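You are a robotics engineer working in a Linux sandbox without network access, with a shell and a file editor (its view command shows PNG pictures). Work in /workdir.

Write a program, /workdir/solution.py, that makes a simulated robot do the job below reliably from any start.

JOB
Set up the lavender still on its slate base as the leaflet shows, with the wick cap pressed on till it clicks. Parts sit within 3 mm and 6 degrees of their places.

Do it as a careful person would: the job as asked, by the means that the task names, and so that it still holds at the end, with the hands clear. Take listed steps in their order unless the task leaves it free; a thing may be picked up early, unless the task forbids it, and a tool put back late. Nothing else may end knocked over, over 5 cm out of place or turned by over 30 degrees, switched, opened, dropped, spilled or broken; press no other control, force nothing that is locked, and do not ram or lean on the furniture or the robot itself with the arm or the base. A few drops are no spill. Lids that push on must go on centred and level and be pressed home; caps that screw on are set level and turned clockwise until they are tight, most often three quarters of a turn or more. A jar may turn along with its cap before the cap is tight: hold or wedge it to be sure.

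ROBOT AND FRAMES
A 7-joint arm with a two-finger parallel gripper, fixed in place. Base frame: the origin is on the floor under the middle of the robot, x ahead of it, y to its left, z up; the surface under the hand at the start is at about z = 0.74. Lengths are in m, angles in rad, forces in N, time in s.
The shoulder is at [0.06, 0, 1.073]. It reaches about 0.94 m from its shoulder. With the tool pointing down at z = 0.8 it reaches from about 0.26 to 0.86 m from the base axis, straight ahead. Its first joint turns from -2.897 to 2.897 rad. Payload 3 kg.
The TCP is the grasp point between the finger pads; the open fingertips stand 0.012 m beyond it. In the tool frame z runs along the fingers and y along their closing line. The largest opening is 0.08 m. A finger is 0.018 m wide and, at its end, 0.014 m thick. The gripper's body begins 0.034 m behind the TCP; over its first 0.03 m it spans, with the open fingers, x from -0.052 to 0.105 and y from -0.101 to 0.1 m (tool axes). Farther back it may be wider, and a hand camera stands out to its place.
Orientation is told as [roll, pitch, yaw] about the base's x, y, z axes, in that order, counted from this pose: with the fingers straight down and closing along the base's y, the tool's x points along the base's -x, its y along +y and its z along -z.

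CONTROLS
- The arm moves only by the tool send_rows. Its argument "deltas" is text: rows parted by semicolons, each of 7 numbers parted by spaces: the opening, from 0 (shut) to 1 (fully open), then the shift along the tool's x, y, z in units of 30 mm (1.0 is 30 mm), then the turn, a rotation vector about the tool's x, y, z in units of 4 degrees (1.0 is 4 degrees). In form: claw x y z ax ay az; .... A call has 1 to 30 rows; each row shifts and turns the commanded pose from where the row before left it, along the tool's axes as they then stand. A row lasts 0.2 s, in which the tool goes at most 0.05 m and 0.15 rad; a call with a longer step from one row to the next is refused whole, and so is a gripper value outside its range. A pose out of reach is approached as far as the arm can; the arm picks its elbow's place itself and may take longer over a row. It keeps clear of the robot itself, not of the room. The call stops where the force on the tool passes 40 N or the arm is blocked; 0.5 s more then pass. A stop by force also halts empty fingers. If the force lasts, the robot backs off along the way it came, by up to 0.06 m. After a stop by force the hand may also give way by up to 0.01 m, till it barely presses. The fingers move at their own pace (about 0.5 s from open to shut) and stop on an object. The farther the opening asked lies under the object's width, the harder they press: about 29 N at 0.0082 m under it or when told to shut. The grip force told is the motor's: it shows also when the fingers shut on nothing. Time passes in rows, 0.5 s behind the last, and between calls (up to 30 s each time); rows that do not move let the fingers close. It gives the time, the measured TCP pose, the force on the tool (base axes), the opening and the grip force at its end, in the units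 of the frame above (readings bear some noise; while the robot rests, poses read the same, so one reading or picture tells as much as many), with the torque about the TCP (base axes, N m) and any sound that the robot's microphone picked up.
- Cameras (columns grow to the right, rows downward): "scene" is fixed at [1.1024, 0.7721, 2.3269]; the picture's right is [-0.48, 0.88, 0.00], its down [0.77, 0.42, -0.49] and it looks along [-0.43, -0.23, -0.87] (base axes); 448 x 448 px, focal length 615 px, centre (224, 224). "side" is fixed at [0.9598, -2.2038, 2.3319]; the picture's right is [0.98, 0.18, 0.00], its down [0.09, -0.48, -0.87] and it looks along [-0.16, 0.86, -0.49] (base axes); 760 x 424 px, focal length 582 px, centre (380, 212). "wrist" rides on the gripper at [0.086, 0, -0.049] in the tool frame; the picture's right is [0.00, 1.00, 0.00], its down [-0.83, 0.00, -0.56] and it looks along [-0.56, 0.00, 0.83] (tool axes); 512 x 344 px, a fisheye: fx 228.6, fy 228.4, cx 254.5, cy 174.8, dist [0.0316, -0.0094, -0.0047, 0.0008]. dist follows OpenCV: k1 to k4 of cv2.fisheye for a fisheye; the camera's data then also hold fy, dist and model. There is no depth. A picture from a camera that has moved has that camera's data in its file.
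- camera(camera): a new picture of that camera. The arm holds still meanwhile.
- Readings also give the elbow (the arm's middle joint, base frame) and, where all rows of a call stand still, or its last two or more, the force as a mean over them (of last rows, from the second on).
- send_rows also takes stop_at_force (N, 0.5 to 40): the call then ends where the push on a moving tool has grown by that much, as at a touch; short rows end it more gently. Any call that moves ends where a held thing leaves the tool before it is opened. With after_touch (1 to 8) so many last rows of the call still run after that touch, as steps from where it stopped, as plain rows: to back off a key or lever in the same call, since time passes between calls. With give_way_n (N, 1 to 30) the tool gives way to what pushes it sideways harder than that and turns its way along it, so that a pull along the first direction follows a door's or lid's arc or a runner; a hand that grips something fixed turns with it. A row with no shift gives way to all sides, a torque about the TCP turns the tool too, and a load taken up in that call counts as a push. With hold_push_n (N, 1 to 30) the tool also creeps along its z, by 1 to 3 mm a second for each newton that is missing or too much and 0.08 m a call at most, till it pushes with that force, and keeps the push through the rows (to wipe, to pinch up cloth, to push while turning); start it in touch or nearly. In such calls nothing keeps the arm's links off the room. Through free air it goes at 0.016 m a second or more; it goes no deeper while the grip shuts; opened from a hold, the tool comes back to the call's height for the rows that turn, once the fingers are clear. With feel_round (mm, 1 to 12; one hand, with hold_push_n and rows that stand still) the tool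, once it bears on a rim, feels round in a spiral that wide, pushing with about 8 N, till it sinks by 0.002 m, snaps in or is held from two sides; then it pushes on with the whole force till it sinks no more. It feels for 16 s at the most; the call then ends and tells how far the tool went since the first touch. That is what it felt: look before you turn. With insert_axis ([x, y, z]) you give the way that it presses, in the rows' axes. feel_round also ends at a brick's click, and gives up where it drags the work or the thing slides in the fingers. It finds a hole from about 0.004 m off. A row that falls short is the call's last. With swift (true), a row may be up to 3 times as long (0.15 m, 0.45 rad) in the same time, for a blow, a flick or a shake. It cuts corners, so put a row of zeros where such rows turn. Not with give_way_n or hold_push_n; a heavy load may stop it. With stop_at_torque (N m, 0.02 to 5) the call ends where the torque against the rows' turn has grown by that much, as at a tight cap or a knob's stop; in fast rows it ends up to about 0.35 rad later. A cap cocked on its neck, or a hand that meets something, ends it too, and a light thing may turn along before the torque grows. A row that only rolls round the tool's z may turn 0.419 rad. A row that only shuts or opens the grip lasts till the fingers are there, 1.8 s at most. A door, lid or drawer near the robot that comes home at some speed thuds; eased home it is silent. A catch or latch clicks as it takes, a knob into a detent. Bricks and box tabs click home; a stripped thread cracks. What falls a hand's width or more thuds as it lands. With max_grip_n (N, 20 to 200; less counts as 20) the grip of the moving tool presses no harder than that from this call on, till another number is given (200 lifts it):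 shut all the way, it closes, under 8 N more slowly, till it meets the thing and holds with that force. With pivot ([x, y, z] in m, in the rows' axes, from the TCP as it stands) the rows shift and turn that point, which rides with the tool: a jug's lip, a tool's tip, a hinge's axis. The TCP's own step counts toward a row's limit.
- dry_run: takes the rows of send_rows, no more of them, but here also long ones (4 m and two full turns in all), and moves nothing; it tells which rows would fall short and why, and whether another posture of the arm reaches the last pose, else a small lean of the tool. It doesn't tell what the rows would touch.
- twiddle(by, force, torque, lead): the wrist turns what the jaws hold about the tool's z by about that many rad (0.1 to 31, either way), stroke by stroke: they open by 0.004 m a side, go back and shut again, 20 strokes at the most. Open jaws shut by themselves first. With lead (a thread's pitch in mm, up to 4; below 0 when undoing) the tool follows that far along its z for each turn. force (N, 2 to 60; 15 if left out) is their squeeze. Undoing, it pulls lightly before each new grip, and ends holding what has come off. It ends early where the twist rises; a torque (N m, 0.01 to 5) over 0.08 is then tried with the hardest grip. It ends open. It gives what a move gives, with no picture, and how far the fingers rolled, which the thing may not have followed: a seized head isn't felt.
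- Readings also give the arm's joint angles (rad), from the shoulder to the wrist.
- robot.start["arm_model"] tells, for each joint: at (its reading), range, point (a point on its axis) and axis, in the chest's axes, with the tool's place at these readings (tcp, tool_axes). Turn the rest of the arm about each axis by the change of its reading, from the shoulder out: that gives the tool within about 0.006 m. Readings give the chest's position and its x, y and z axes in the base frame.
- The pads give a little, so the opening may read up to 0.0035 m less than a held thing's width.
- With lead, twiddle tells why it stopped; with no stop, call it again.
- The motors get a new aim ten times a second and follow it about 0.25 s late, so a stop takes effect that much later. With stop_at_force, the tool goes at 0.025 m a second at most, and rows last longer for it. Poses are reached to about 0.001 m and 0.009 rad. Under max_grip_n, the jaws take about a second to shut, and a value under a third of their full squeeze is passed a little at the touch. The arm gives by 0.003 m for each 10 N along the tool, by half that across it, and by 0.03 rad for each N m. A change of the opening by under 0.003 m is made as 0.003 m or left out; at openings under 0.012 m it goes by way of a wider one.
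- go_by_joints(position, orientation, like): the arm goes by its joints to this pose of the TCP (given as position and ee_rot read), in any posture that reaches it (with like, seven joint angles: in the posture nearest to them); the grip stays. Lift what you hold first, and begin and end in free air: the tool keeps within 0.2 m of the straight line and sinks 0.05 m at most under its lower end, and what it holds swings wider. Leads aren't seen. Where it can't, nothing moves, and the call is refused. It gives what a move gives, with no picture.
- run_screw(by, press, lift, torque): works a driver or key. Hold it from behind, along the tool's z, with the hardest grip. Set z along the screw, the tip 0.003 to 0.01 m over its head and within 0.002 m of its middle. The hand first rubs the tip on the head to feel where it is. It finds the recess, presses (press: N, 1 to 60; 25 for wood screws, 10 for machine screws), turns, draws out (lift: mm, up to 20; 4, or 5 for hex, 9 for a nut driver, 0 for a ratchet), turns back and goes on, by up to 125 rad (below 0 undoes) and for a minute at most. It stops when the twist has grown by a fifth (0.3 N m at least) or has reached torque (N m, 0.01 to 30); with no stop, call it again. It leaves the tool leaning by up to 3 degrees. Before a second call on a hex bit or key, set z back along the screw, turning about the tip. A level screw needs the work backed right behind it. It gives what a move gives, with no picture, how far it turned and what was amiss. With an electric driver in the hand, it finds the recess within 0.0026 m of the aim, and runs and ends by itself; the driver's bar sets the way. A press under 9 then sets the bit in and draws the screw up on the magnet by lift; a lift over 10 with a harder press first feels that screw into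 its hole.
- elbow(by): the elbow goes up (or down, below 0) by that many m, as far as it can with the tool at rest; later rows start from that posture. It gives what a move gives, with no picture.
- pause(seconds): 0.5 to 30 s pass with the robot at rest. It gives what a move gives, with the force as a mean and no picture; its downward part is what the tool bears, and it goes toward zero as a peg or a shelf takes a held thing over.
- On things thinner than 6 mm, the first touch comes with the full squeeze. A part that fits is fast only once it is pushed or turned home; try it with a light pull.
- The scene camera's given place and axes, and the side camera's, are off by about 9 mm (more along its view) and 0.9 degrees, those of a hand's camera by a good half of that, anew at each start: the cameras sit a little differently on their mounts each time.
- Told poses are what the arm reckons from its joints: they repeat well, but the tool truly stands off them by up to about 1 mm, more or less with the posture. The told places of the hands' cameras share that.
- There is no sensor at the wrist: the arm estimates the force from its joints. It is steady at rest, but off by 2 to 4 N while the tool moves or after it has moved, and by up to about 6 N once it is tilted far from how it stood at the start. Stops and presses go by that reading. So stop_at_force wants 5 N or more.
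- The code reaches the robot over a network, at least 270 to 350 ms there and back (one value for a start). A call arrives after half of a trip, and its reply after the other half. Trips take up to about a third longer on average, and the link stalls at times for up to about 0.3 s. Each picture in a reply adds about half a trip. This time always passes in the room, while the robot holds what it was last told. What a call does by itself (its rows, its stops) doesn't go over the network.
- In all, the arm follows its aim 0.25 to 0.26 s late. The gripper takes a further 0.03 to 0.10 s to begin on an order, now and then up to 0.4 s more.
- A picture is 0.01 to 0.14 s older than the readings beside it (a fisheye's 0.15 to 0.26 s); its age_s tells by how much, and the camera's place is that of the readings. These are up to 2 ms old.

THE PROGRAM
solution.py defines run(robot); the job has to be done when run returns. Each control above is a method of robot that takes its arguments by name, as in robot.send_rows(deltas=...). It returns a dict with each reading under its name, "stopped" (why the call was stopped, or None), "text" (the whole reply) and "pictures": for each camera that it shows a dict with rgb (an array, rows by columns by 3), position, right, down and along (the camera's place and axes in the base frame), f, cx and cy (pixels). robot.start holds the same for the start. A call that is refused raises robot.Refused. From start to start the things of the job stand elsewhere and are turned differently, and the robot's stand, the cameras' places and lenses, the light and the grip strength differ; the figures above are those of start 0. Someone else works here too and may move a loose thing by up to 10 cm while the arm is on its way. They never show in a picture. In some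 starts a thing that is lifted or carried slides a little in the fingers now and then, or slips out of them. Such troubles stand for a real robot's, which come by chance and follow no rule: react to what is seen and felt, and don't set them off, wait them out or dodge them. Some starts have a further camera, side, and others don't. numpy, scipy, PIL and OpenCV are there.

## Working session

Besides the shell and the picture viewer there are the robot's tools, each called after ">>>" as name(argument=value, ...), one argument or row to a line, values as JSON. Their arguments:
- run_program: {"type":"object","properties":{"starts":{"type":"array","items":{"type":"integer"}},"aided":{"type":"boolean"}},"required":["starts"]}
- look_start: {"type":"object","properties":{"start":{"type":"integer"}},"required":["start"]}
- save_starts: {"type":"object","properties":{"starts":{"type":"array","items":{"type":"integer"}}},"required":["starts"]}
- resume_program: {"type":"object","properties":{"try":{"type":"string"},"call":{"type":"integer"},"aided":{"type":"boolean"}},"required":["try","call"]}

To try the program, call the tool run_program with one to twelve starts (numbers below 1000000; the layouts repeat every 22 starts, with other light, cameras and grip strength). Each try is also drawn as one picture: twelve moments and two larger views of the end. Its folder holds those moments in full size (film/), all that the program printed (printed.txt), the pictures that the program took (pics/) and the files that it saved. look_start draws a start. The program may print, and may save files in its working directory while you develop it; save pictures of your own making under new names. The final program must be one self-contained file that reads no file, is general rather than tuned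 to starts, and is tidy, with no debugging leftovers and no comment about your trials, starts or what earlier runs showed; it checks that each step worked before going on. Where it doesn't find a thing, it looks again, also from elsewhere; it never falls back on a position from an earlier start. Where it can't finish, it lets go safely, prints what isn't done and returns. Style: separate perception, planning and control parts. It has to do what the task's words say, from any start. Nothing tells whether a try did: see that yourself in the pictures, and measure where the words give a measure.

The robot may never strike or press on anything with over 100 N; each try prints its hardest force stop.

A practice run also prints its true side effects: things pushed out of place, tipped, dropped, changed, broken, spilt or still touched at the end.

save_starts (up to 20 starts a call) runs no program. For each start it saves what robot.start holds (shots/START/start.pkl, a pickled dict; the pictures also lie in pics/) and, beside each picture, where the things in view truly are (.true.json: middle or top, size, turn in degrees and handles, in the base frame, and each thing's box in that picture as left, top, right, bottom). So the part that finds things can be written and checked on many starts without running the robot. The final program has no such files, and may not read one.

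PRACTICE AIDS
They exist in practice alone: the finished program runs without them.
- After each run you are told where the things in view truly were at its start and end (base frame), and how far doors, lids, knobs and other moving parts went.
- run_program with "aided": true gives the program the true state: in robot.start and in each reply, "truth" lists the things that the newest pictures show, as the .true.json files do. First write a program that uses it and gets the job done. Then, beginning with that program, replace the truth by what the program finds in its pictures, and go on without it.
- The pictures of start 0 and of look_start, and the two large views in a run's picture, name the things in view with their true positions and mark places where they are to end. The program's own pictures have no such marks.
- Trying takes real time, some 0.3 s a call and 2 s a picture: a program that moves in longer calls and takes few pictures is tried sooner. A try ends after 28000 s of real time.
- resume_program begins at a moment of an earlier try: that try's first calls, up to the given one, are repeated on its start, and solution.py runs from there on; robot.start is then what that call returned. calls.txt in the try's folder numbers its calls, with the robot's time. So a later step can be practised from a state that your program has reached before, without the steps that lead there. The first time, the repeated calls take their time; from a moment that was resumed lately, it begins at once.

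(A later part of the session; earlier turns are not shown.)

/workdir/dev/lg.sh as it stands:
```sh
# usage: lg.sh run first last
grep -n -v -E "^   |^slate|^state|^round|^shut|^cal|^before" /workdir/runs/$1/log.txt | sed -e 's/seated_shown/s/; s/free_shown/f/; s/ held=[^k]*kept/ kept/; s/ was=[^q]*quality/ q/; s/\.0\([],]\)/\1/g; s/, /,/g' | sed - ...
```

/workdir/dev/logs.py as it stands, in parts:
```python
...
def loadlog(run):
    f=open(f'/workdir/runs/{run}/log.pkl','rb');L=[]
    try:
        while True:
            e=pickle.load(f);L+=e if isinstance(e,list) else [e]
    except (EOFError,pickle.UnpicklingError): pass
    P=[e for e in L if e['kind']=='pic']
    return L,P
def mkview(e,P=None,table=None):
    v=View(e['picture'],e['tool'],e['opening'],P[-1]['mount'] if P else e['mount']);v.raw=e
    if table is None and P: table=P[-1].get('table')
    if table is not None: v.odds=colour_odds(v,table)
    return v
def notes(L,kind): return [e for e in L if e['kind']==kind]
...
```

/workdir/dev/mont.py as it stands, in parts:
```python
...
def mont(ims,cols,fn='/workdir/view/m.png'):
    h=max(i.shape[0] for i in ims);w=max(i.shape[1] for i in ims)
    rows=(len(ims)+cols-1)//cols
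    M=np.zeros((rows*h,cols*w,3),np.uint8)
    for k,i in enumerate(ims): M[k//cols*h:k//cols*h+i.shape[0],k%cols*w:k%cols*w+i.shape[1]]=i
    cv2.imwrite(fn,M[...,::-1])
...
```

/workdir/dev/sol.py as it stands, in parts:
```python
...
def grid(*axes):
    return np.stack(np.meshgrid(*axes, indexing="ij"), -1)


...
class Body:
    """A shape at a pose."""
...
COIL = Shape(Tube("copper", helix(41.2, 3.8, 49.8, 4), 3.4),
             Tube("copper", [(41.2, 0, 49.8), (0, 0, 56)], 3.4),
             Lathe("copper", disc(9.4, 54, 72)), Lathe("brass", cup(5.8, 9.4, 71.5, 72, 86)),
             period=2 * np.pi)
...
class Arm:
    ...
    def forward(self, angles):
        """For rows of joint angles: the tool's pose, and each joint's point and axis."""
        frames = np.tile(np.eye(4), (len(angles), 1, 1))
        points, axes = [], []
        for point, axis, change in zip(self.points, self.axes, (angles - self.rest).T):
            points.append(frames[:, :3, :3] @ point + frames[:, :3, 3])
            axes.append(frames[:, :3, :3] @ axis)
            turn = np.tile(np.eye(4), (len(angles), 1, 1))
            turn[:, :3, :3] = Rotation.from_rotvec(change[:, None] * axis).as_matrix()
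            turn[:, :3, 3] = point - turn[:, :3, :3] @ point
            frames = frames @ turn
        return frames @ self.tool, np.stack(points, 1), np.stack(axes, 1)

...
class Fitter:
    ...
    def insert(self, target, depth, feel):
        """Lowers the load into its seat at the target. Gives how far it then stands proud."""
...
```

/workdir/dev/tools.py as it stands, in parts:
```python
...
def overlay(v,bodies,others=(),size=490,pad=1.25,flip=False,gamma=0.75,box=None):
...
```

```bash
cd /workdir/dev; cat logs.py tools.py mont.py ed.py
```

```text
from tools import *
import glob
TN={'burner':'spirit burner','beaker':'small beaker','wick cap':'wick cap','flame ring':'trivet ring','drop ring':'trivet ring','boiler':'copper boiler','bucket':'cooling bucket','column':'copper column','coil':'cooling coil','cartridge':'lavender cartridge','head':'onion head','pipe':'swan neck pipe',**{f'leg {i}':'iron leg' for i in range(1,7)}}
def loadlog(run):
    f=open(f'/workdir/runs/{run}/log.pkl','rb');L=[]
    try:
        while True:
            e=pickle.load(f);L+=e if isinstance(e,list) else [e]
    except (EOFError,pickle.UnpicklingError): pass
    P=[e for e in L if e['kind']=='pic']
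    return L,P
def mkview(e,P=None,table=None):
    v=View(e['picture'],e['tool'],e['opening'],P[-1]['mount'] if P else e['mount']);v.raw=e
    if table is None and P: table=P[-1].get('table')
    if table is not None: v.odds=colour_odds(v,table)
    return v
def notes(L,kind): return [e for e in L if e['kind']==kind]
def pic(P,tag,n=-1): return [e for e in P if e['tag']==tag][n]

def pics(P,tag,step=None): return [e for e in P if e['tag']==tag and step in (None,e.get('step'))]
def mkscene(e):
    sc=Scene(leaflet_steps());S={s.name:s for s in sc.steps};un=lambda l:[Body(getattr(sol,n),f) for n,f in l]
    sc.slate=Body(SLATE,e['slate']);sc.fixtures=un(e['fixtures']);sc.loose=un(e['loose']);sc.placed={k:Body(S[k].shape,f) for k,f in e['placed'].items()};sc.ground=e['ground'];return sc
def nudged(b,c): return b.moved(c).frame
import sys,pickle,time;sys.path.insert(0,'/workdir/dev')
from sol import *
from mont import mont,lab
np.set_printoptions(precision=2,suppress=True,linewidth=170)
def told(c):
    T=np.eye(4);T[:3,:3]=Rotation.from_matrix(np.array([c['right'],c['down'],c['along']]).T).as_matrix();T[:3,3]=c['position'];return T
def load(path,x=np.zeros(6)):
    S=pickle.load(open(path,'rb'))
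    e=np.median([(told(c)@inverse(CAMERA_MOUNT))[:3,3]-c['tcp'] for c in S],0)
    mount=CAMERA_MOUNT@pose(x[:3],-x[3:])
    V=[View(c,shifted(told(c)@inverse(CAMERA_MOUNT),-e),c['width'],mount) for c in S]
    for v,c in zip(V,S): v.raw=c
    return V
def overlay(v,bodies,others=(),size=490,pad=1.25,flip=False,gamma=0.75,box=None):
    px=np.concatenate([v.project(b.cloud()) for b in bodies])
    c=(px.min(0)+px.max(0))/2;h=min((px.max(0)-px.min(0)).max()/2*pad+3,260)
    if box is not None: c,h=np.array(box[:2]),box[2]
    k=size/(2*h)
    M=np.array([[k,0,size/2-k*c[0]],[0,k,size/2-k*c[1]]])
    im=cv2.warpAffine(np.clip(v.rgb,0,255),M,(size,size),flags=cv2.INTER_CUBIC)
    im=(255*(np.clip(im,0,255)/255)**gamma).astype(np.uint8)
    for b in bodies:
        o=Outline(v,b,[*others,*[q for q in bodies if q is not b]])
        for p,ou in zip(o.pixels@M[:,:2].T+M[:,2],o.outer):
            cv2.circle(im,tuple(np.rint(p*8).astype(int)),8,(0,255,0) if ou else (0,200,255),-1,cv2.LINE_AA,3)
    return im[::-1,::-1].copy() if flip else im
def fitprofile(shape,obs,iters=5,view_sd=0.5,corner_sd=1.0,reach=(4,3,2,2,1.5),verbose=True):
    """obs: list of (frame, [views], leeway6, others). Fits the corners of all lathes."""
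    L=[s for s in shape.solids if isinstance(s,Lathe)];other=[s for s in shape.solids if not isinstance(s,Lathe)]
    C0=[l.corners.copy() for l in L];C=[c.copy() for c in C0];off=np.cumsum([0]+[len(c) for c in C]);nc=off[-1]
    obs=[list(o) for o in obs];shifts={}
    for it in range(iters):
        sh=Shape(*[Lathe(l.colour,c/MM,at=l.origin[:2]/MM) for l,c in zip(L,C)],*other,period=shape.period)
        rows=[];nv=sum(len(o[1]) for o in obs);N=2*nc+6*len(obs)+3*nv;iv=0
        for io,(fr,vs,lee,oth) in enumerate(obs):
            for v in vs:
                sft=shifts.setdefault(iv,np.zeros(3));b=Body(sh,shifted(fr,sft));o=Outline(v,b,oth)
                if len(o.points):
                    m,cl=o.measure(b.frame,reach[min(it,len(reach)-1)]);R=np.einsum('pi,pik->pk',o.normals,pixel_rates(o,b))
                    J=np.zeros((len(m),N));best=np.full(len(m),0.0004)
                    for il,(l,c) in enumerate(zip(L,C)):
                        q=o.points-l.origin;rz=np.c_[np.hypot(q[:,0],q[:,1]),q[:,2]];er=unit(q*[1,1,0])@b.frame[:3,:3].T
                        Jr=(R[:,:3]*er).sum(1);Jz=R[:,:3]@b.frame[:3,2]
                        for k in range(len(c)):
                            k2=(k+1)%len(c);d=c[k2]-c[k];t=np.clip((rz-c[k])@d/(d@d+1e-12),0,1);dist=np.linalg.norm(rz-c[k]-t[:,None]*d,axis=1)
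                            s=dist<best;best[s]=dist[s];J[s,:2*nc]=0
                            for kk,w in((k,1-t),(k2,t)):
                                J[s,2*(off[il]+kk)]+=(w*Jr)[s]*corner_sd*MM;J[s,2*(off[il]+kk)+1]+=(w*Jz)[s]*corner_sd*MM
                    J[:,2*nc+6*io:2*nc+6*io+6]=R*lee;J[:,2*nc+6*len(obs)+3*iv:][:,:3]=R[:,:3]*view_sd*MM
                    rows.append((J,m,cl*o.weights))
                iv+=1
        J,m,w0=map(np.concatenate,zip(*rows));x=np.zeros(N);prior=np.zeros(N)
        prior[:2*nc]=(np.concatenate(C)-np.concatenate(C0)).ravel()/MM/corner_sd;prior[-3*nv:]=np.concatenate([shifts[i] for i in range(nv)])/MM/view_sd
        for _ in range(8):
            w=w0/(1+((m-J@x)/(0.35*reach[min(it,len(reach)-1)]))**2)**2/2
            H=(J.T*w)@J+np.eye(N);x=np.linalg.solve(H,(J.T*w)@m-prior)
        for il in range(len(C)):
            d=x[2*off[il]:2*off[il+1]].reshape(-1,2)*corner_sd*MM;d[C[il][:,0]==0]=0;C[il]=C[il]+d
        for io,o in enumerate(obs): o[0]=nudged(Body(sh,o[0]),x[2*nc+6*io:][:6]*o[2])
        for i in range(nv): shifts[i]=shifts[i]+x[2*nc+6*len(obs)+3*i:][:3]*view_sd*MM
    sd=np.sqrt(np.diag(np.linalg.inv(H)))[:2*nc].reshape(-1,2)*corner_sd
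    if verbose:
        for il,c in enumerate(C): print('  ',L[il].colour,' '.join(f'({r/MM:.1f}{"?" if s[0]>0.6*corner_sd else ""},{z/MM:.1f}{"?" if s[1]>0.6*corner_sd else ""})' for (r,z),s in zip(c,sd[off[il]:])))
    return Shape(*[Lathe(l.colour,c/MM,at=l.origin[:2]/MM) for l,c in zip(L,C)],*other,period=shape.period),obs,shifts
def fitparams(make,p0,sd,obs,reaches=(6,4,3,2,2,1.5,1.5),verbose=True):
    """make(p)->Shape. obs: list of (frame, views, leeway, others)."""
    p0=np.array(p0,float);sd=np.ones(len(p0))*sd;p=p0.copy();obs=[list(o) for o in obs];n=len(p)
    for reach in reaches:
        sh=make(p);sp=[make(p+0.4*np.minimum(sd[k],1)*np.eye(n)[k]) for k in range(n)];rows=[];N=n+6*len(obs)
        for io,(fr,vs,lee,oth) in enumerate(obs):
            b=Body(sh,fr)
            for v in vs:
                o=Outline(v,b,oth)
                if not len(o.points): continue
                m,cl=o.measure(fr,reach);J=np.zeros((len(m),N));J[:,n+6*io:n+6*io+6]=np.einsum('pi,pik->pk',o.normals,pixel_rates(o,b))*lee
                eye=apply(inverse(fr),v.eye)
                def disp(s):
                    P,A=s.edges(eye);d,i=cKDTree(np.c_[P,0.002*A]).query(np.c_[o.points,0.002*o.across])
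                    return ((v.project(apply(fr,P[i]))-o.pixels)*o.normals).sum(1)
                for k in range(n): J[:,k]=np.clip(disp(sp[k]),-2,2)/(0.4*min(sd[k],1))*sd[k]
                rows.append((J,m,cl*o.weights))
        J,m,w0=map(np.concatenate,zip(*rows));x=np.zeros(N);prior=np.zeros(N);prior[:n]=(p-p0)/sd
        for _ in range(8):
            w=w0/(1+((m-J@x)/(0.4*reach))**2)**2/2;H=(J.T*w)@J+np.eye(N);x=np.linalg.solve(H,(J.T*w)@m-prior)
        p=p+x[:n]*sd
        for io,o in enumerate(obs): o[0]=nudged(Body(sh,o[0]),x[n+6*io:][:6]*o[2])
    if verbose: print('  p',p.round(2),'sd',(np.sqrt(np.diag(np.linalg.inv(H)))[:n]*sd).round(1))
    return make(p),obs,p
def searchyaw(sh,pos,vs,yaws,G,others=()):
    return max((search(Body(sh,upright(pos,y)),vs,G,others) for y in yaws),key=lambda r:r[1])
def truths(V):
    T={}
    for v in V:
        for t in v.raw.get('truth') or []: T[(t['name'],tuple(np.round(t['centre'],2)))]=t
    return list(T.values())
def tbody(t,sh): return Body(sh,upright((*t['centre'][:2],t['foot_top_z'][0]),np.radians(t['yaw'])))
NAMES={'slate base':SLATE,'spirit burner':BURNER,'small beaker':BEAKER,'wick cap':CAP,'iron leg':LEG,'trivet ring':RING,'copper boiler':BOILER,'cooling bucket':BUCKET,'copper column':COLUMN,'lavender cartridge':CARTRIDGE,'onion head':HEAD}
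def load7(k):
    V=load(f'/workdir/runs/007_start{k}/shots.pkl');m,sl=pickle.load(open('/workdir/dev/mounts007.pkl','rb'))[k]
    for v in V: v.camera=v.tool@m
    return V,Body(SLATE,sl)
import sol
SN={v:k for k,v in vars(sol).items() if isinstance(v,Shape)}
NAMES.update({'cooling coil':COIL,'swan neck pipe':PIPE_IN_STAND})

def nudged(b,c): return b.moved(c).frame
import sys,pickle,cv2,numpy as np
def mont(ims,cols,fn='/workdir/view/m.png'):
    h=max(i.shape[0] for i in ims);w=max(i.shape[1] for i in ims)
    rows=(len(ims)+cols-1)//cols
    M=np.zeros((rows*h,cols*w,3),np.uint8)
    for k,i in enumerate(ims): M[k//cols*h:k//cols*h+i.shape[0],k%cols*w:k%cols*w+i.shape[1]]=i
    cv2.imwrite(fn,M[...,::-1])
def lab(im,t):
    im=np.ascontiguousarray(im).copy();cv2.putText(im,str(t),(5,18),0,0.55,(255,255,0),1,cv2.LINE_AA);return im
if __name__=='__main__':
    S=pickle.load(open(sys.argv[1],'rb'));a,b=int(sys.argv[2]),int(sys.argv[3])
    mont([lab(c['rgb'],f"{i} {c['tag']}") for i,c in list(enumerate(S))[a:b]],3,'view/m.png')
def sub(p,old,new):
    s=open(p).read();assert s.count(old)==1,(p,old,s.count(old));open(p,'w').write(s.replace(old,new))
def between(p,a,b,new):
    s=open(p).read();i=s.index(a);j=s.index(b,i) if b else len(s);open(p,'w').write(s[:i]+new+s[j:])
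```

```bash
cd /workdir/runs; sh ../dev/lg.sh 014_start7 1 400 200 | grep -v -E "inspect|load|sunk|measure" | head -90; sh ../dev/lg.sh 014_start15 1 400 200 | grep -v -E "inspect.*s=0.[789]|load|sunk|measure" | head -50
```

```text
43:scene placed 0 missing [] 
50:look [burner] body=[346.4,334.2,740.2]/[0,0,0] q=0.847 grip=[0,0,20.8]/[-0,-172,-0] cost=1.58 to=burner
80:look [beaker] body=[281.8,312.1,740.2]/[0,0,0] q=0.838 grip=[0,0,29.3]/[-0,-172,-0] cost=2.07 to=beaker
111:look [wick cap] body=[196.7,403,740.2]/[0,0,0] q=0.691 grip=[0,0,16.8]/[-0,-172,-0] cost=1.9 to=wick cap
120:drop [wick cap] name=CAP at=[328.8,453.4,812.9]/[0,-0,75.3] k=4 n=10
122:trouble [wick cap] what=a part slipped out of the fingers tool=[329.2,453.3,830]/[106.1,-137.3,7.1]
136:stray [wick cap] shape=CAP body=[276.6,431.1,740.2]/[0,0,0] quality=0.736 middle=[329.2,453.3,830]
137:scene placed 2 missing [] 
144:look [wick cap] body=[277,431.2,740.2]/[0,0,0] q=0.718 grip=[0,0,16.8]/[-0,-172,-0] cost=1.48 to=wick cap
178:pressed [wick cap] clicked=True force=22
188:look [leg 1] body=[143.2,567.9,749.2]/[0,0,0] q=0.792 grip=[0,0,55]/[0,180,0] cost=0.0636 to=leg 1
219:look [leg 2] body=[106.3,544.4,749.2]/[0,0,0] q=0.834 grip=[0,0,55]/[0,180,0] cost=0.0968 to=leg 2
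249:look [leg 3] body=[164.5,534,749.2]/[0,0,0] q=0.792 grip=[0,0,55]/[0,180,0] cost=0.149 to=leg 3
279:look [leg 4] body=[186.2,500.2,749.2]/[0,0,0] q=0.843 grip=[0,0,55]/[0,180,0] cost=0.166 to=leg 4
310:look [leg 5] body=[127.4,510.4,749.2]/[0,0,0] q=0.841 grip=[0,0,55]/[0,180,0] cost=0.32 to=leg 5
341:look [leg 6] body=[148.5,476.8,749.2]/[0,0,0] q=0.867 grip=[0,0,55]/[0,180,0] cost=0.484 to=leg 6
371:look [flame ring] body=[233.2,629.4,740.2]/[0,0,67.5] q=0.815 grip=[40.9,23.6,15.5]/[155.9,-90,0] cost=0.23 to=flame ring
380:drop [flame ring] name=RING at=[320.1,549.1,849.3]/[-0,0.1,-50.1] k=5 n=13
382:trouble [flame ring] what=a part slipped out of the fingers tool=[365,532.3,864.4]/[-103.2,147.4,0.1]
402:stray [flame ring] shape=RING body=[293.8,579.6,740.2]/[0,0,68.9] quality=0.791 middle=[365,532.3,864.4]
403:scene placed 9 missing [] 
410:look [flame ring] body=[105.4,747.1,740.2]/[0,0,84.2] q=0.83 grip=[40.9,23.6,15.5]/[90,155.9,0] cost=0.297 to=flame ring
440:look [drop ring] body=[293.9,579.3,740.2]/[0,0,69] q=0.659 grip=[30.3,36.2,15.5]/[61.6,169.1,0] cost=0.564 to=drop ring
471:look [boiler] body=[631.6,239.4,740.2]/[0,0,0] q=0.776 grip=[0,0,73.5]/[0,180,0] cost=0.00514 to=boiler
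501:look [bucket] body=[576.4,102.9,740.2]/[0,0,0] q=0.682 grip=[48.9,0,60]/[127.3,-127.3,-0] cost=0.0209 to=bucket
531:look [column] body=[488.8,171.6,740.2]/[0,0,0] q=0.757 grip=[0,0,40]/[0,180,0] cost=0.978 to=column
562:look [coil] body=[812.7,215,740.2]/[0,0,130.8] q=0.557 grip=[0,0,77]/[155.9,-90,0] cost=0.185 to=coil
567:look [coil] body=[811.7,217.3,740.2]/[0,0,132] q=0.643 grip=[0,0,77]/[178.5,-23.5,0] cost=0.29 to=coil
576:drop [coil] name=COIL at=[732.8,272.4,914.2]/[-0,-0,176.5] k=10 n=36
578:trouble [coil] what=a part slipped out of the fingers tool=[732.1,271.9,990.9]/[28.9,177.6,0.4]
593:stray [coil] shape=COIL body=[819.4,333.4,784.8]/[-53.4,-89.6,89.6] quality=0.447 middle=[732.1,271.9,990.9]
594:scene placed 14 missing [] COIL[0.781,0.313,0.785]t90
601:look [coil] body=[814.6,335.8,784.8]/[-48.8,-94.4,94.4] q=0.36 grip=[4.3,-7.5,82]/[-117,67.5,67.5] cost=9.26 to=coil
605:look [coil] body=[810.1,335.8,784.8]/[-43.9,-99,99] q=0.318 grip=[4.3,-7.5,82]/[-117,67.5,67.5] cost=9.64 to=coil
609:look [coil] body=[810.2,335.5,784.8]/[-44.3,-98.6,98.6] q=0.344 grip=[4.5,-7.8,81.2]/[-112.9,65.2,71.9] cost=10.3 to=coil
617:trouble [coil] what=the fingers didn't get hold of a part tool=[709.9,289,839.8]/[140.9,63.2,46.5]
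633:doubt [coil] shape=COIL body=[810.2,335.5,784.8]/[-44.3,-98.6,98.6] quality=0.439
634:scene placed 14 missing [] COIL[0.778,0.307,0.785]t90
641:look [coil] body=[813.4,334.5,784.8]/[-45.8,-97.2,97.2] q=0.377 grip=[4.5,-7.8,81.2]/[-112.9,65.2,71.9] cost=12.3 to=coil
649:trouble [coil] what=the fingers didn't get hold of a part tool=[711,291.3,839.7]/[142.1,60.6,45.7]
665:doubt [coil] shape=COIL body=[813.4,334.5,784.8]/[-45.8,-97.2,97.2] quality=0.446
666:scene placed 14 missing [] COIL[0.78,0.307,0.785]t90
673:look [coil] body=[813.5,332.6,784.8]/[-45.9,-97.1,97.1] q=0.33 grip=[4.3,-7.5,82]/[-117,67.5,67.5] cost=14 to=coil
681:trouble [coil] what=the fingers didn't get hold of a part tool=[707,284.9,837.2]/[140.5,62.1,52.5]
696:doubt [coil] shape=COIL body=[813.5,332.6,784.8]/[-45.9,-97.1,97.1] quality=0.463
697:scene placed 14 missing [] COIL[0.78,0.305,0.785]t90
704:look [coil] body=[814.4,335.8,784.8]/[-44,-98.9,98.9] q=0.374 grip=[4.3,-7.5,82]/[-117,67.5,67.5] cost=16 to=coil
712:trouble [coil] what=the fingers didn't get hold of a part tool=[711,283.5,837.8]/[139.6,65.6,53.9]
727:doubt [coil] shape=COIL body=[814.4,335.8,784.8]/[-44,-98.9,98.9] quality=0.468
728:scene placed 14 missing [] COIL[0.782,0.307,0.785]t90
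735:look [coil] body=[813.1,329.7,784.8]/[-46.2,-96.8,96.8] q=0.312 grip=[4.5,-7.8,81.2]/[-112.9,65.2,71.9] cost=18.3 to=coil
743:trouble [coil] what=the fingers didn't get hold of a part tool=[710.3,287.7,839.6]/[141.9,60.1,46.3]
758:doubt [coil] shape=COIL body=[813.1,329.7,784.8]/[-46.2,-96.8,96.8] quality=0.454
759:scene placed 14 missing [] COIL[0.78,0.303,0.785]t90
766:look [coil] body=[816.7,332.8,784.8]/[-43.5,-99.3,99.3] q=0.323 grip=[4.3,-7.5,82]/[-117,67.5,67.5] cost=20 to=coil
774:trouble [coil] what=the fingers didn't get hold of a part tool=[714.1,278.6,837.1]/[139.6,66.7,53.7]
789:doubt [coil] shape=COIL body=[816.7,332.8,784.8]/[-43.5,-99.3,99.3] quality=0.431
790:scene placed 14 missing [] COIL[0.785,0.304,0.785]t90
797:look [coil] body=[808.3,337.8,784.8]/[-41.6,-101,101] q=0.311 grip=[4.5,-7.8,81.2]/[-112.9,65.2,71.9] cost=22.4 to=coil
801:look [coil] body=[812.4,336.8,784.8]/[-45.5,-97.5,97.5] q=0.371 grip=[4.5,-7.8,81.2]/[-112.9,65.2,71.9] cost=22.6 to=coil
809:trouble [coil] what=the fingers didn't get hold of a part tool=[710.4,292.9,839.7]/[141.1,61.2,46.5]
824:doubt [coil] shape=COIL body=[812.4,336.8,784.8]/[-45.5,-97.5,97.5] quality=0.455
825:scene placed 14 missing [] COIL[0.779,0.309,0.785]t90
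832:look [coil] body=[812.6,336.6,784.8]/[-45.5,-97.5,97.5] q=0.361 grip=[4.3,-7.5,82]/[-117,67.5,67.5] cost=24.1 to=coil
840:trouble [coil] what=the fingers didn't get hold of a part tool=[706.7,288,836.9]/[140.6,62.8,52.3]
855:doubt [coil] shape=COIL body=[812.6,336.6,784.8]/[-45.5,-97.5,97.5] quality=0.464
856:scene placed 14 missing [] COIL[0.779,0.309,0.785]t90
863:look [coil] body=[813.9,332.5,784.8]/[-45.9,-97.1,97.1] q=0.32 grip=[4.3,-7.5,82]/[-117,67.5,67.5] cost=26.1 to=coil
871:trouble [coil] what=the fingers didn't get hold of a part tool=[708.2,284.3,837]/[141,62,52.6]
887:doubt [coil] shape=COIL body=[813.9,332.5,784.8]/[-45.9,-97.1,97.1] quality=0.459
888:scene placed 14 missing [] COIL[0.78,0.305,0.785]t90
895:look [coil] body=[813.8,334.3,784.8]/[-46.2,-96.8,96.8] q=0.298 grip=[4.3,-7.5,82]/[-117,67.5,67.5] cost=28 to=coil
896:trouble [coil] what=a part isn't where it was tool=[708.2,284,837.5]/[140.9,62.4,52.4]
911:doubt [coil] shape=COIL body=[813.9,332.5,784.8]/[-45.9,-97.1,97.1] quality=0.455
912:scene placed 14 missing [] COIL[0.78,0.305,0.785]t90
919:look [coil] body=[813.8,334.6,784.8]/[-45.8,-97.2,97.2] q=0.291 grip=[4.3,-7.5,82]/[-117,67.5,67.5] cost=28 to=coil
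920:trouble [coil] what=a part isn't where it was tool=[707.8,284.8,837.7]/[140.9,61.7,52.6]
937:doubt [coil] shape=COIL body=[813.9,332.5,784.8]/[-45.9,-97.1,97.1] quality=0.439
938:scene placed 14 missing [] COIL[0.78,0.305,0.785]t90
46:scene placed 0 missing [] 
54:look [burner] body=[336,268.4,739.3]/[0,0,0] q=0.747 grip=[0,0,21.8]/[-0,-164,-0] cost=3.87 to=burner
87:look [beaker] body=[352.2,341.5,739.3]/[0,0,0] q=0.828 grip=[0,0,29.3]/[-0,-172,-0] cost=1.2 to=beaker
117:look [wick cap] body=[182.4,419.4,739.3]/[0,0,0] q=0.71 grip=[0,0,16.8]/[-0,-172,-0] cost=2.74 to=wick cap
126:drop [wick cap] name=CAP at=[372.5,579.1,809.2]/[-0,0,166.6] k=16 n=32
128:trouble [wick cap] what=a part slipped out of the fingers tool=[370.6,580.3,826.4]/[177.2,-21,12.8]
143:doubt [wick cap] shape=COIL body=[629.5,395.7,739.3]/[0,0,-11.4] quality=0.45
144:stray [wick cap] shape=CAP body=[365.9,560.2,739.3]/[0,0,0] quality=0.736 middle=[370.6,580.3,826.4]
145:scene placed 2 missing [] 
153:look [wick cap] body=[365.8,560,739.3]/[0,0,0] q=0.489 grip=[0,0,16.8]/[0,172,0] cost=2.12 to=wick cap
187:pressed [wick cap] clicked=True force=26
197:look [leg 1] body=[81,558.9,748.3]/[0,0,0] q=0.529 grip=[0,0,57.3]/[-0,-164,-0] cost=2.32 to=leg 1
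206:drop [leg 1] name=LEG at=[166.6,605.4,868]/[0.1,0.1,166.3] k=6 n=31
208:trouble [leg 1] what=a part slipped out of the fingers tool=[166.9,605.6,924.6]/[175.1,-21,23.9]
222:stray [leg 1] shape=LEG body=[59.6,672.7,746.3]/[-43.7,82.1,43.7] quality=0.474 middle=[166.9,605.6,924.6]
223:scene placed 3 missing ['leg 6'] 
236:stray [leg 1] shape=LEG body=[32.7,686.5,746.3]/[-95.8,47.3,95.8] quality=0.436 middle=[79.7,702.5,746.3]
237:scene placed 3 missing [] LEG[0.011,0.715,0.746]t90
244:look [leg 1] body=[38.1,683.4,746.3]/[-98.9,44,98.9] q=0.444 grip=[9.4,0,58.4]/[-0,-110,-0] cost=8.19 to=leg 6
252:trouble [leg 1] what=the fingers didn't get hold of a part tool=[42.9,677.9,811.5]/[-155,68.8,27.4]
266:doubt [leg 1] shape=RING body=[46.7,736.5,739.3]/[0,0,87.4] quality=0.218
267:doubt [leg 1] shape=LEG body=[38.1,683.4,746.3]/[-98.9,44,98.9] quality=0.301
268:stray [leg 1] shape=RING body=[64.1,724.4,739.3]/[0,0,63.5] quality=0.827 middle=[14,710.1,746.3]
269:scene placed 3 missing [] LEG[0.014,0.71,0.746]t90
276:look [leg 1] body=[45.5,677.7,746.3]/[-99.4,43.4,99.4] q=0.295 grip=[9.4,0,47.4]/[-0,-110,-0] cost=10.3 to=leg 6
277:trouble [leg 1] what=a part isn't where it was tool=[35.5,686.6,811]/[-155.1,68.9,26.9]
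290:doubt [leg 1] shape=LEG body=[38.1,683.4,746.3]/[-98.9,44,98.9] quality=0.208
291:stray [leg 1] shape=LEG body=[7.8,727,746.3]/[-36.3,84.6,36.3] quality=0.391 middle=[14,710.1,746.3]
292:scene placed 3 missing ['leg 6'] 
306:stray [leg 1] shape=LEG body=[121.5,734.9,746.3]/[-106,35.5,106] quality=0.367 middle=[103,741.8,746.3]
307:scene placed 3 missing ['leg 6'] 
321:doubt [leg 1] shape=BEAKER body=[485.5,522.7,757.2]/[0,-0,50] quality=0.225
322:stray [leg 1] shape=BEAKER body=[380.5,492,767]/[-34.1,87.3,33.3] quality=0.378 middle=[166.4,505.1,784.3]
323:stray [leg 1] shape=LEG body=[56.5,661.9,746.3]/[-29.4,86.5,29.4] quality=0.651 middle=[166.4,505.1,784.3]
324:scene placed 2 missing ['beaker','leg 6'] 
337:stray [leg 1] shape=BEAKER body=[10.1,469.2,759.3]/[-56.6,76.5,56.6] quality=0.135 middle=[85,683.9,746.3]
338:stray [leg 1] shape=LEG body=[7.9,728.6,746.3]/[-34.2,85.2,34.2] quality=0.455 middle=[85,683.9,746.3]
339:scene placed 2 missing ['beaker'] LEG[0.034,0.753,0.746]t90
365:stray [leg 1] shape=BEAKER body=[599.4,642.7,757.3]/[0,0,0] quality=0.265 middle=[400,400]
366:scene placed 2 missing ['beaker'] LEG[0.034,0.753,0.746]t90
380:doubt [leg 1] shape=COIL body=[629.5,395.7,739.3]/[0,0,-11.4] quality=0.476
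381:stray [leg 1] shape=BEAKER body=[485.9,524.4,757.3]/[-0,-0,-118] quality=0.287 middle=[599.4,642.7,778.3]
382:scene placed 2 missing ['beaker'] LEG[0.034,0.753,0.746]t90
396:doubt [leg 1] shape=COIL body=[629.5,395.7,739.3]/[0,0,-11.4] quality=0.445
397:stray [leg 1] shape=BEAKER body=[486.1,524.2,757.3]/[-0,-0,-118] quality=0.297 middle=[485.9,524.4,778.3]
398:scene placed 2 missing ['beaker'] LEG[0.034,0.753,0.746]t90
401:trouble [beaker] what=the beaker is missing tool=[474.9,509.8,899.4]/[-164.3,-64.5,-8.7]
417:doubt [beaker] shape=COIL body=[629.5,395.7,739.3]/[0,0,-11.4] quality=0.449
418:stray [beaker] shape=BEAKER body=[486,523.9,757.3]/[0,0,0] quality=0.292 middle=[474.9,509.8,899.4]
419:scene placed 2 missing ['beaker'] LEG[0.034,0.753,0.746]t90
```

```bash
cd /workdir/runs; for r in 01[0-4]*; do if [ -f $r/log.txt ]; then n=$(grep -c "^drop " $r/log.txt); echo "== $r provoked $n: $(grep -E '^(drop|trouble.*slipped)' $r/log.txt | awk '/^drop/{skip=1;next} {if(skip){skip=0}else print}' | sed -e 's/trouble //; s/what=a part slipped out of the fingers//; s/\/\[.*//' | tr '\n' ';')"; fi; done
```

```text
== 010_start10 provoked 0: 
== 010_start11 provoked 0: step=flame ring what=the flame ring slipped out;step=boiler what=the boiler slipped out;
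== 010_start12 provoked 0: 
== 010_start3 provoked 0: 
== 010_start4 provoked 0: 
== 010_start5 provoked 0: 
== 010_start6 provoked 0: 
== 010_start8 provoked 0: 
== 011_start0 provoked 0: 
== 011_start5 provoked 0: 
== 012_start0 provoked 0: 
== 012_start10 provoked 0: 
== 012_start11 provoked 0: 
== 012_start3 provoked 0: 
== 012_start5 provoked 0: 
== 012_start6 provoked 0: [flame ring]  tool=[308.1, 654.2, 817.2];
== 013_start13 provoked 0: 
== 013_start14 provoked 0: 
== 013_start15 provoked 0: 
== 013_start16 provoked 0: 
== 013_start17 provoked 0: 
== 013_start18 provoked 0: 
== 013_start19 provoked 0: 
== 013_start2 provoked 0: 
== 013_start7 provoked 0: 
== 013_start8 provoked 0: 
== 013_start9 provoked 0: 
== 014_start13 provoked 4: [column]  tool=[269.8, 612.1, 809.1];
== 014_start14 provoked 1: 
== 014_start15 provoked 2: 
== 014_start2 provoked 2: [leg 5]  tool=[167.4, 441.9, 865.6];
== 014_start6 provoked 1: [beaker]  tool=[285.7, 489.3, 829.7];[flame ring]  tool=[307.4, 654.8, 802.2];
== 014_start7 provoked 3: 
== 014_start8 provoked 4: [flame ring]  tool=[269.5, 589.1, 864.2];[coil]  tool=[686.0, 183.8, 878.0];
== 014_start9 provoked 1: [column]  tool=[375.4, 499.6, 957.8];
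```

```bash
cd /workdir/dev; cat > m1.py <<'E'
from logs import *
run=sys.argv[1];L,P=loadlog(run)
idx=[int(a) for a in sys.argv[2:]]
mont([lab(P[i]['picture']['rgb'],f"{i} {P[i]['tag']}") for i in idx],3)
E
grep -n -E "^   pic|^stray|^trouble|^drop|^look" ../runs/014_start7/log.txt | sed -n '/drop \[coil/,+14p' | cut -c1-150;  grep -n -E "^   pic|^stray|^trouble|^drop|^look|^doubt" ../runs/014_start15/log.txt | sed -n '/drop \[leg/,+64p' | cut -c1-150 | tr '\n' ' ' | sed 's/   pic /p/g; s/views_from [0-9]*MB//g'
```

```text
576:drop [coil] name=COIL at=[732.8, 272.4, 914.2]/[-0.0, -0.0, 176.5] k=10 n=36
578:trouble [coil] what=a part slipped out of the fingers tool=[732.1, 271.9, 990.9]/[28.9, 177.6, 0.4]
584:   pic 87 views_from 457MB
587:   pic 88 views_from 457MB
589:   pic 89 views_from 457MB
592:   pic 90 views_from 457MB
593:stray [coil] shape=COIL body=[819.4, 333.4, 784.8]/[-53.4, -89.6, 89.6] quality=0.447 middle=[732.1, 271.9, 990.9]
600:   pic 91 line_up 457MB
601:look [coil] body=[814.6, 335.8, 784.8]/[-48.8, -94.4, 94.4] was=[819.4, 333.4, 784.8]/[-53.4, -89.6, 89.6] quality=0.36 grip=[4.3, -7.5, 82.0]/[-1
604:   pic 92 line_up 457MB
605:look [coil] body=[810.1, 335.8, 784.8]/[-43.9, -99.0, 99.0] was=[814.6, 335.8, 784.8]/[-48.8, -94.4, 94.4] quality=0.318 grip=[4.3, -7.5, 82.0]/[-
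608:   pic 93 line_up 457MB
609:look [coil] body=[810.2, 335.5, 784.8]/[-44.3, -98.6, 98.6] was=[810.1, 335.8, 784.8]/[-43.9, -99.0, 99.0] quality=0.344 grip=[4.5, -7.8, 81.2]/[-
617:trouble [coil] what=the fingers didn't get hold of a part tool=[709.9, 289.0, 839.8]/[140.9, 63.2, 46.5]
623:   pic 94 views_from 457MB
206:drop [leg 1] name=LEG at=[166.6, 605.4, 868.0]/[0.1, 0.1, 166.3] k=6 n=31 208:trouble [leg 1] what=a part slipped out of the fingers tool=[166.9, 605.6, 924.6]/[175.1, -21.0, 23.9] 214:p36  216:p37  218:p38  220:p39  222:stray [leg 1] shape=LEG body=[59.6, 672.7, 746.3]/[-43.7, 82.1, 43.7] quality=0.474 middle=[166.9, 605.6, 924.6] 228:p40  231:p41  233:p42  235:p43  236:stray [leg 1] shape=LEG body=[32.7, 686.5, 746.3]/[-95.8, 47.3, 95.8] quality=0.436 middle=[79.7, 702.5, 746.3] 243:p44 line_up 432MB 244:look [leg 1] body=[38.1, 683.4, 746.3]/[-98.9, 44.0, 98.9] was=[32.7, 686.5, 746.3]/[-95.8, 47.3, 95.8] quality=0.444 grip=[9.4, 0.0, 58.4]/[-0.0, 252:trouble [leg 1] what=the fingers didn't get hold of a part tool=[42.9, 677.9, 811.5]/[-155.0, 68.8, 27.4] 257:p45  260:p46  263:p47  265:p48  266:doubt [leg 1] shape=RING body=[46.7, 736.5, 739.3]/[0.0, 0.0, 87.4] quality=0.218 267:doubt [leg 1] shape=LEG body=[38.1, 683.4, 746.3]/[-98.9, 44.0, 98.9] quality=0.301 268:stray [leg 1] shape=RING body=[64.1, 724.4, 739.3]/[0.0, 0.0, 63.5] quality=0.827 middle=[14.0, 710.1, 746.3] 275:p49 line_up 432MB 276:look [leg 1] body=[45.5, 677.7, 746.3]/[-99.4, 43.4, 99.4] was=[38.1, 683.4, 746.3]/[-98.9, 44.0, 98.9] quality=0.295 grip=[9.4, 0.0, 47.4]/[-0.0, 277:trouble [leg 1] what=a part isn't where it was tool=[35.5, 686.6, 811.0]/[-155.1, 68.9, 26.9] 282:p50  285:p51  287:p52  289:p53  290:doubt [leg 1] shape=LEG body=[38.1, 683.4, 746.3]/[-98.9, 44.0, 98.9] quality=0.208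 291:stray [leg 1] shape=LEG body=[7.8, 727.0, 746.3]/[-36.3, 84.6, 36.3] quality=0.391 middle=[14.0, 710.1, 746.3] 297:p54  300:p55  302:p56  305:p57  306:stray [leg 1] shape=LEG body=[121.5, 734.9, 746.3]/[-106.0, 35.5, 106.0] quality=0.367 middle=[103.0, 741.8, 746.3] 312:p58  315:p59  317:p60  319:p61  321:doubt [leg 1] shape=BEAKER body=[485.5, 522.7, 757.2]/[0.0, -0.0, 50.0] quality=0.225 322:stray [leg 1] shape=BEAKER body=[380.5, 492.0, 767.0]/[-34.1, 87.3, 33.3] quality=0.378 middle=[166.4, 505.1, 784.3] 323:stray [leg 1] shape=LEG body=[56.5, 661.9, 746.3]/[-29.4, 86.5, 29.4] quality=0.651 middle=[166.4, 505.1, 784.3] 328:p62  331:p63  333:p64  336:p65  337:stray [leg 1] shape=BEAKER body=[10.1, 469.2, 759.3]/[-56.6, 76.5, 56.6] quality=0.135 middle=[85.0, 683.9, 746.3] 338:stray [leg 1] shape=LEG body=[7.9, 728.6, 746.3]/[-34.2, 85.2, 34.2] quality=0.455 middle=[85.0, 683.9, 746.3] 344:p66  347:p67  349:p68  351:p69  353:p70  356:p71  358:p72  360:p73  362:p74  364:p75  365:stray [leg 1] shape=BEAKER body=[599.4, 642.7, 757.3]/[0.0, 0.0, 0.0] quality=0.265 middle=[400.0, 400.0] 370:p76  373:p77  375:p78  378:p79  380:doubt [leg 1] shape=COIL body=[629.5, 395.7, 739.3]/[0.0, 0.0, -11.4] quality=0.476 
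```

```bash
cd /workdir/dev; python m1.py 014_start15 36 37 38 39 58 60
```

```text
(no output)
```

View /workdir/view/m.png

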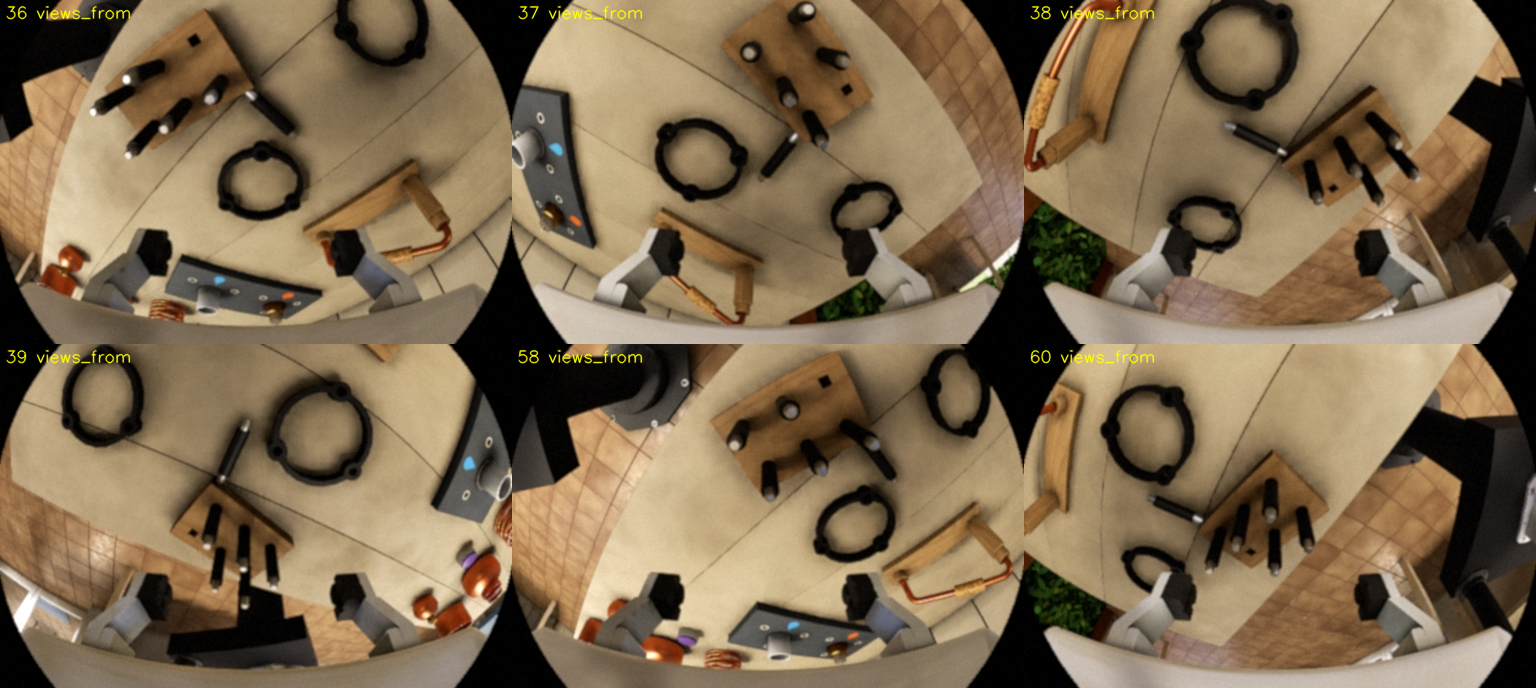

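```bash
cd /workdir/dev; cat > m2.py <<'E'
from logs import *
run=sys.argv[1];L,P=loadlog(run)
st=[e for e in notes(L,'stray') if e['shape']=='COIL'][0];b=Body(COIL,st['body'])
ims=[]
for i in (87,88,89,90,91,93):
    v=mkview(P[i],P);ims.append(lab(overlay(v,[b],size=420,pad=1.4),i))
mont(ims,3)
for t in P[88]['truth']:
    if 'coil' in t['name']: print(t)
E
python m2.py 014_start7
```

```text
(no output)
```

View /workdir/view/m.png

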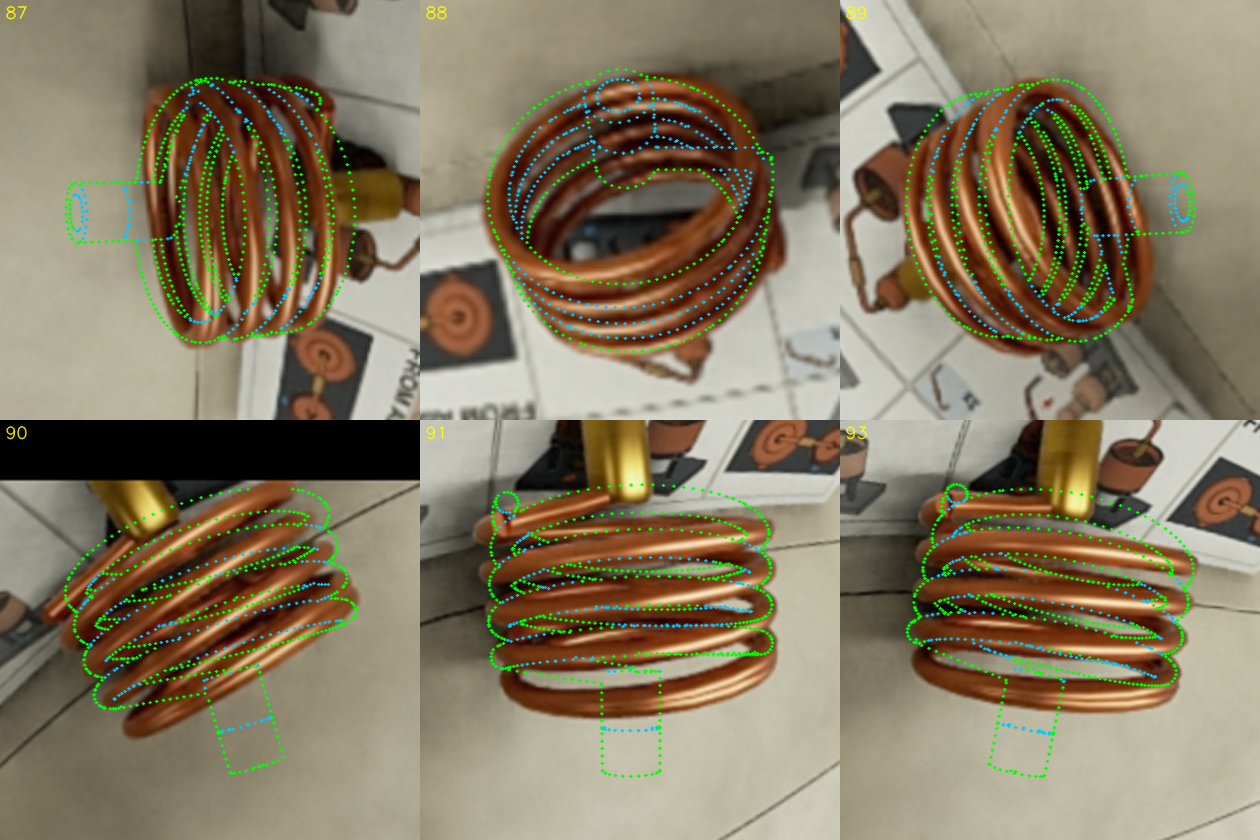

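```bash
cd /workdir/dev; cat > m3.py <<'E'
from logs import *
import matplotlib; matplotlib.use('Agg'); import matplotlib.pyplot as plt
fig,ax=plt.subplots(3,1,figsize=(14,9))
for a,run in zip(ax,('014_start6','014_start9','012_start5')):
    L,P=loadlog(run);C=notes(L,'call')
    q=np.array([c['reading']['joint angles'] for c in C]);t=[c['reading']['clock'] for c in C]
    for j in (0,2,4): a.plot(t,q[:,j],label=f'j{j+1}')
    a.plot(t,[c['reading']['position'][2] for c in C],'k',lw=0.5)
    a.legend();a.grid();a.set_title(run)
plt.tight_layout();plt.savefig('/workdir/view/m.png',dpi=80)
E
python m3.py 2>&1 | tail -3; python - <<'E'
import sys;sys.path.insert(0,'/workdir/dev')
from logs import *
L,P=loadlog('014_start7')
print(P[60]['truth'][:3] if P[60]['truth'] else None)
print([ (i,len(p['truth'] or [])) for i,p in enumerate(P)][::10])
E
```

```text
    import matplotlib; matplotlib.use('Agg'); import matplotlib.pyplot as plt
    ^^^^^^^^^^^^^^^^^
ModuleNotFoundError: No module named 'matplotlib'
[{'name': 'slate base', 'centre': [0.432, 0.409, 0.751], 'size': [0.3, 0.14, 0.022], 'yaw': -48.0, 'tilt': 0, 'foot_top_z': [0.74, 0.762]}, {'name': 'iron leg', 'centre': [0.338, 0.477, 0.783], 'size': [0.014, 0.014, 0.072], 'yaw': -94.0, 'tilt': 0, 'foot_top_z': [0.747, 0.819]}, {'name': 'iron leg', 'centre': [0.435, 0.37, 0.783], 'size': [0.014, 0.014, 0.072], 'yaw': -141.0, 'tilt': 0, 'foot_top_z': [0.747, 0.819]}]
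[(0, 16), (10, 16), (20, 16), (30, 16), (40, 16), (50, 16), (60, 16), (70, 16), (80, 16), (90, 16), (100, 16), (110, 16), (120, 16), (130, 16), (140, 16)]
```

```bash
cd /workdir/dev; cat > m3.py <<'E'
from logs import *
for run in ('014_start6','014_start9'):
    L,P=loadlog(run);C=notes(L,'call')
    q=np.array([c['reading']['joint angles'] for c in C]);t=np.array([c['reading']['clock'] for c in C])
    print(run,' '.join(f'{x:.2f}' for x in q[::12,2]))
L,P=loadlog('014_start6');C=notes(L,'call')
for c in C[380:420:2]: print(c['reading']['clock'],np.array(c['reading']['joint angles']),c['reading']['position'],len(c['rows']))
E
python m3.py
```

```text
014_start6 0.02 -0.56 0.30 -0.15 0.11 -0.03 -0.15 -0.02 -0.02 -0.08 -0.22 -0.09 -0.13 -0.17 -0.37 0.29 0.04 0.34 -0.06 -0.29 -0.30 -0.51 -0.30 -0.45 -0.24 -0.15 0.04 0.23 0.40 0.42 0.45 0.43 1.33 0.31 -0.38 0.26 -0.08 -0.12 0.07 -0.23 0.21 -0.27 0.30 0.24 -0.28 -0.30 -0.44 0.35 0.33 0.30 -0.27 0.52 0.15 -0.55 0.08 0.37 -0.28 0.01 -0.48 0.34 0.24 -0.47 -0.01 -0.11 0.14 0.47 0.41 -0.04 -0.05 -0.49 0.33
014_start9 0.02 -0.42 -0.10 -0.18 -0.35 0.09 0.09 0.17 -0.55 -0.13 0.17 0.08 -0.07 -0.22 -0.21 -0.29 0.02 0.03 0.26 0.53 -0.46 -0.41 -0.48 -0.22 -0.21 -0.01 0.48 0.16 -0.07 0.20 0.27 0.22 0.88 0.14
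1062.6 [-0.41  0.76  1.21  2.15 -0.36  0.29 -1.39] [0.4908, 0.479, 0.9735] 3
1068.0 [-0.64  0.67  1.5   2.19 -0.3   0.43 -1.34] [0.4703, 0.4672, 1.0637] 8
1071.4 [-0.5   0.26  1.33  2.17  0.55  0.49 -1.93] [0.4704, 0.4676, 1.0639] 0
1080.1 [ 0.33  0.28  0.61  1.82 -0.18  1.04  1.52] [0.4591, 0.4871, 1.0535] 35
1086.7 [ 0.12  0.25  0.82  1.9  -0.21  1.03  0.14] [0.4459, 0.4729, 1.0536] 20
1093.6 [-0.02  0.41  1.02  1.81 -0.4   1.09 -1.24] [0.4591, 0.4884, 1.0534] 21
1101.4 [ 0.47  0.26  0.46  1.82 -0.14  1.04 -2.91] [0.4591, 0.4884, 1.0531] 21
1123.0 [ 0.02 -0.42  0.15  2.56  0.07  1.   -0.77] [0.4559, 0.0714, 1.0499] 33
1128.0 [ 0.26 -0.45  0.31  2.56  0.16  1.01 -0.82] [0.3921, 0.2229, 1.0501] 10
1132.8 [ 0.52 -0.48  0.47  2.56  0.25  1.02 -0.91] [0.271, 0.3392, 1.0503] 10
1137.6 [ 0.98 -0.47  0.43  2.56  0.22  1.02 -0.88] [0.1157, 0.3961, 1.0509] 10
1142.7 [ 1.5  -0.46  0.34  2.57  0.18  1.01 -0.84] [-0.0502, 0.3842, 1.0503] 10
1147.8 [ 1.42  0.26  0.4   1.81 -0.11  1.1  -0.63] [-0.0692, 0.6071, 1.0492] 12
1155.4 [ 1.03  0.23 -0.02  1.82  0.    1.09 -0.7 ] [0.3878, 0.5248, 1.0501] 12
1163.2 [ 0.59  0.25 -0.38  1.82  0.1   1.09 -0.76] [0.6614, 0.1497, 1.0499] 12
1197.7 [ 1.04  0.35 -0.06  1.66  0.04  1.13 -0.29] [0.4219, 0.5492, 1.0444] 20
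1201.2 [ 1.04  0.37 -0.06  1.67  0.02  1.09 -0.28] [0.4235, 0.5513, 1.0305] 1
1205.0 [ 1.03  0.33 -0.05  1.58  0.02  1.23 -0.29] [0.4234, 0.5494, 1.0903] 9
1209.0 [ 1.02  0.32 -0.04  1.49  0.02  1.33 -0.28] [0.4232, 0.5496, 1.1295] 1
1220.0 [ 1.05  0.2  -0.07  1.94  0.03  0.92 -0.01] [0.3987, 0.515, 1.0292] 20
```

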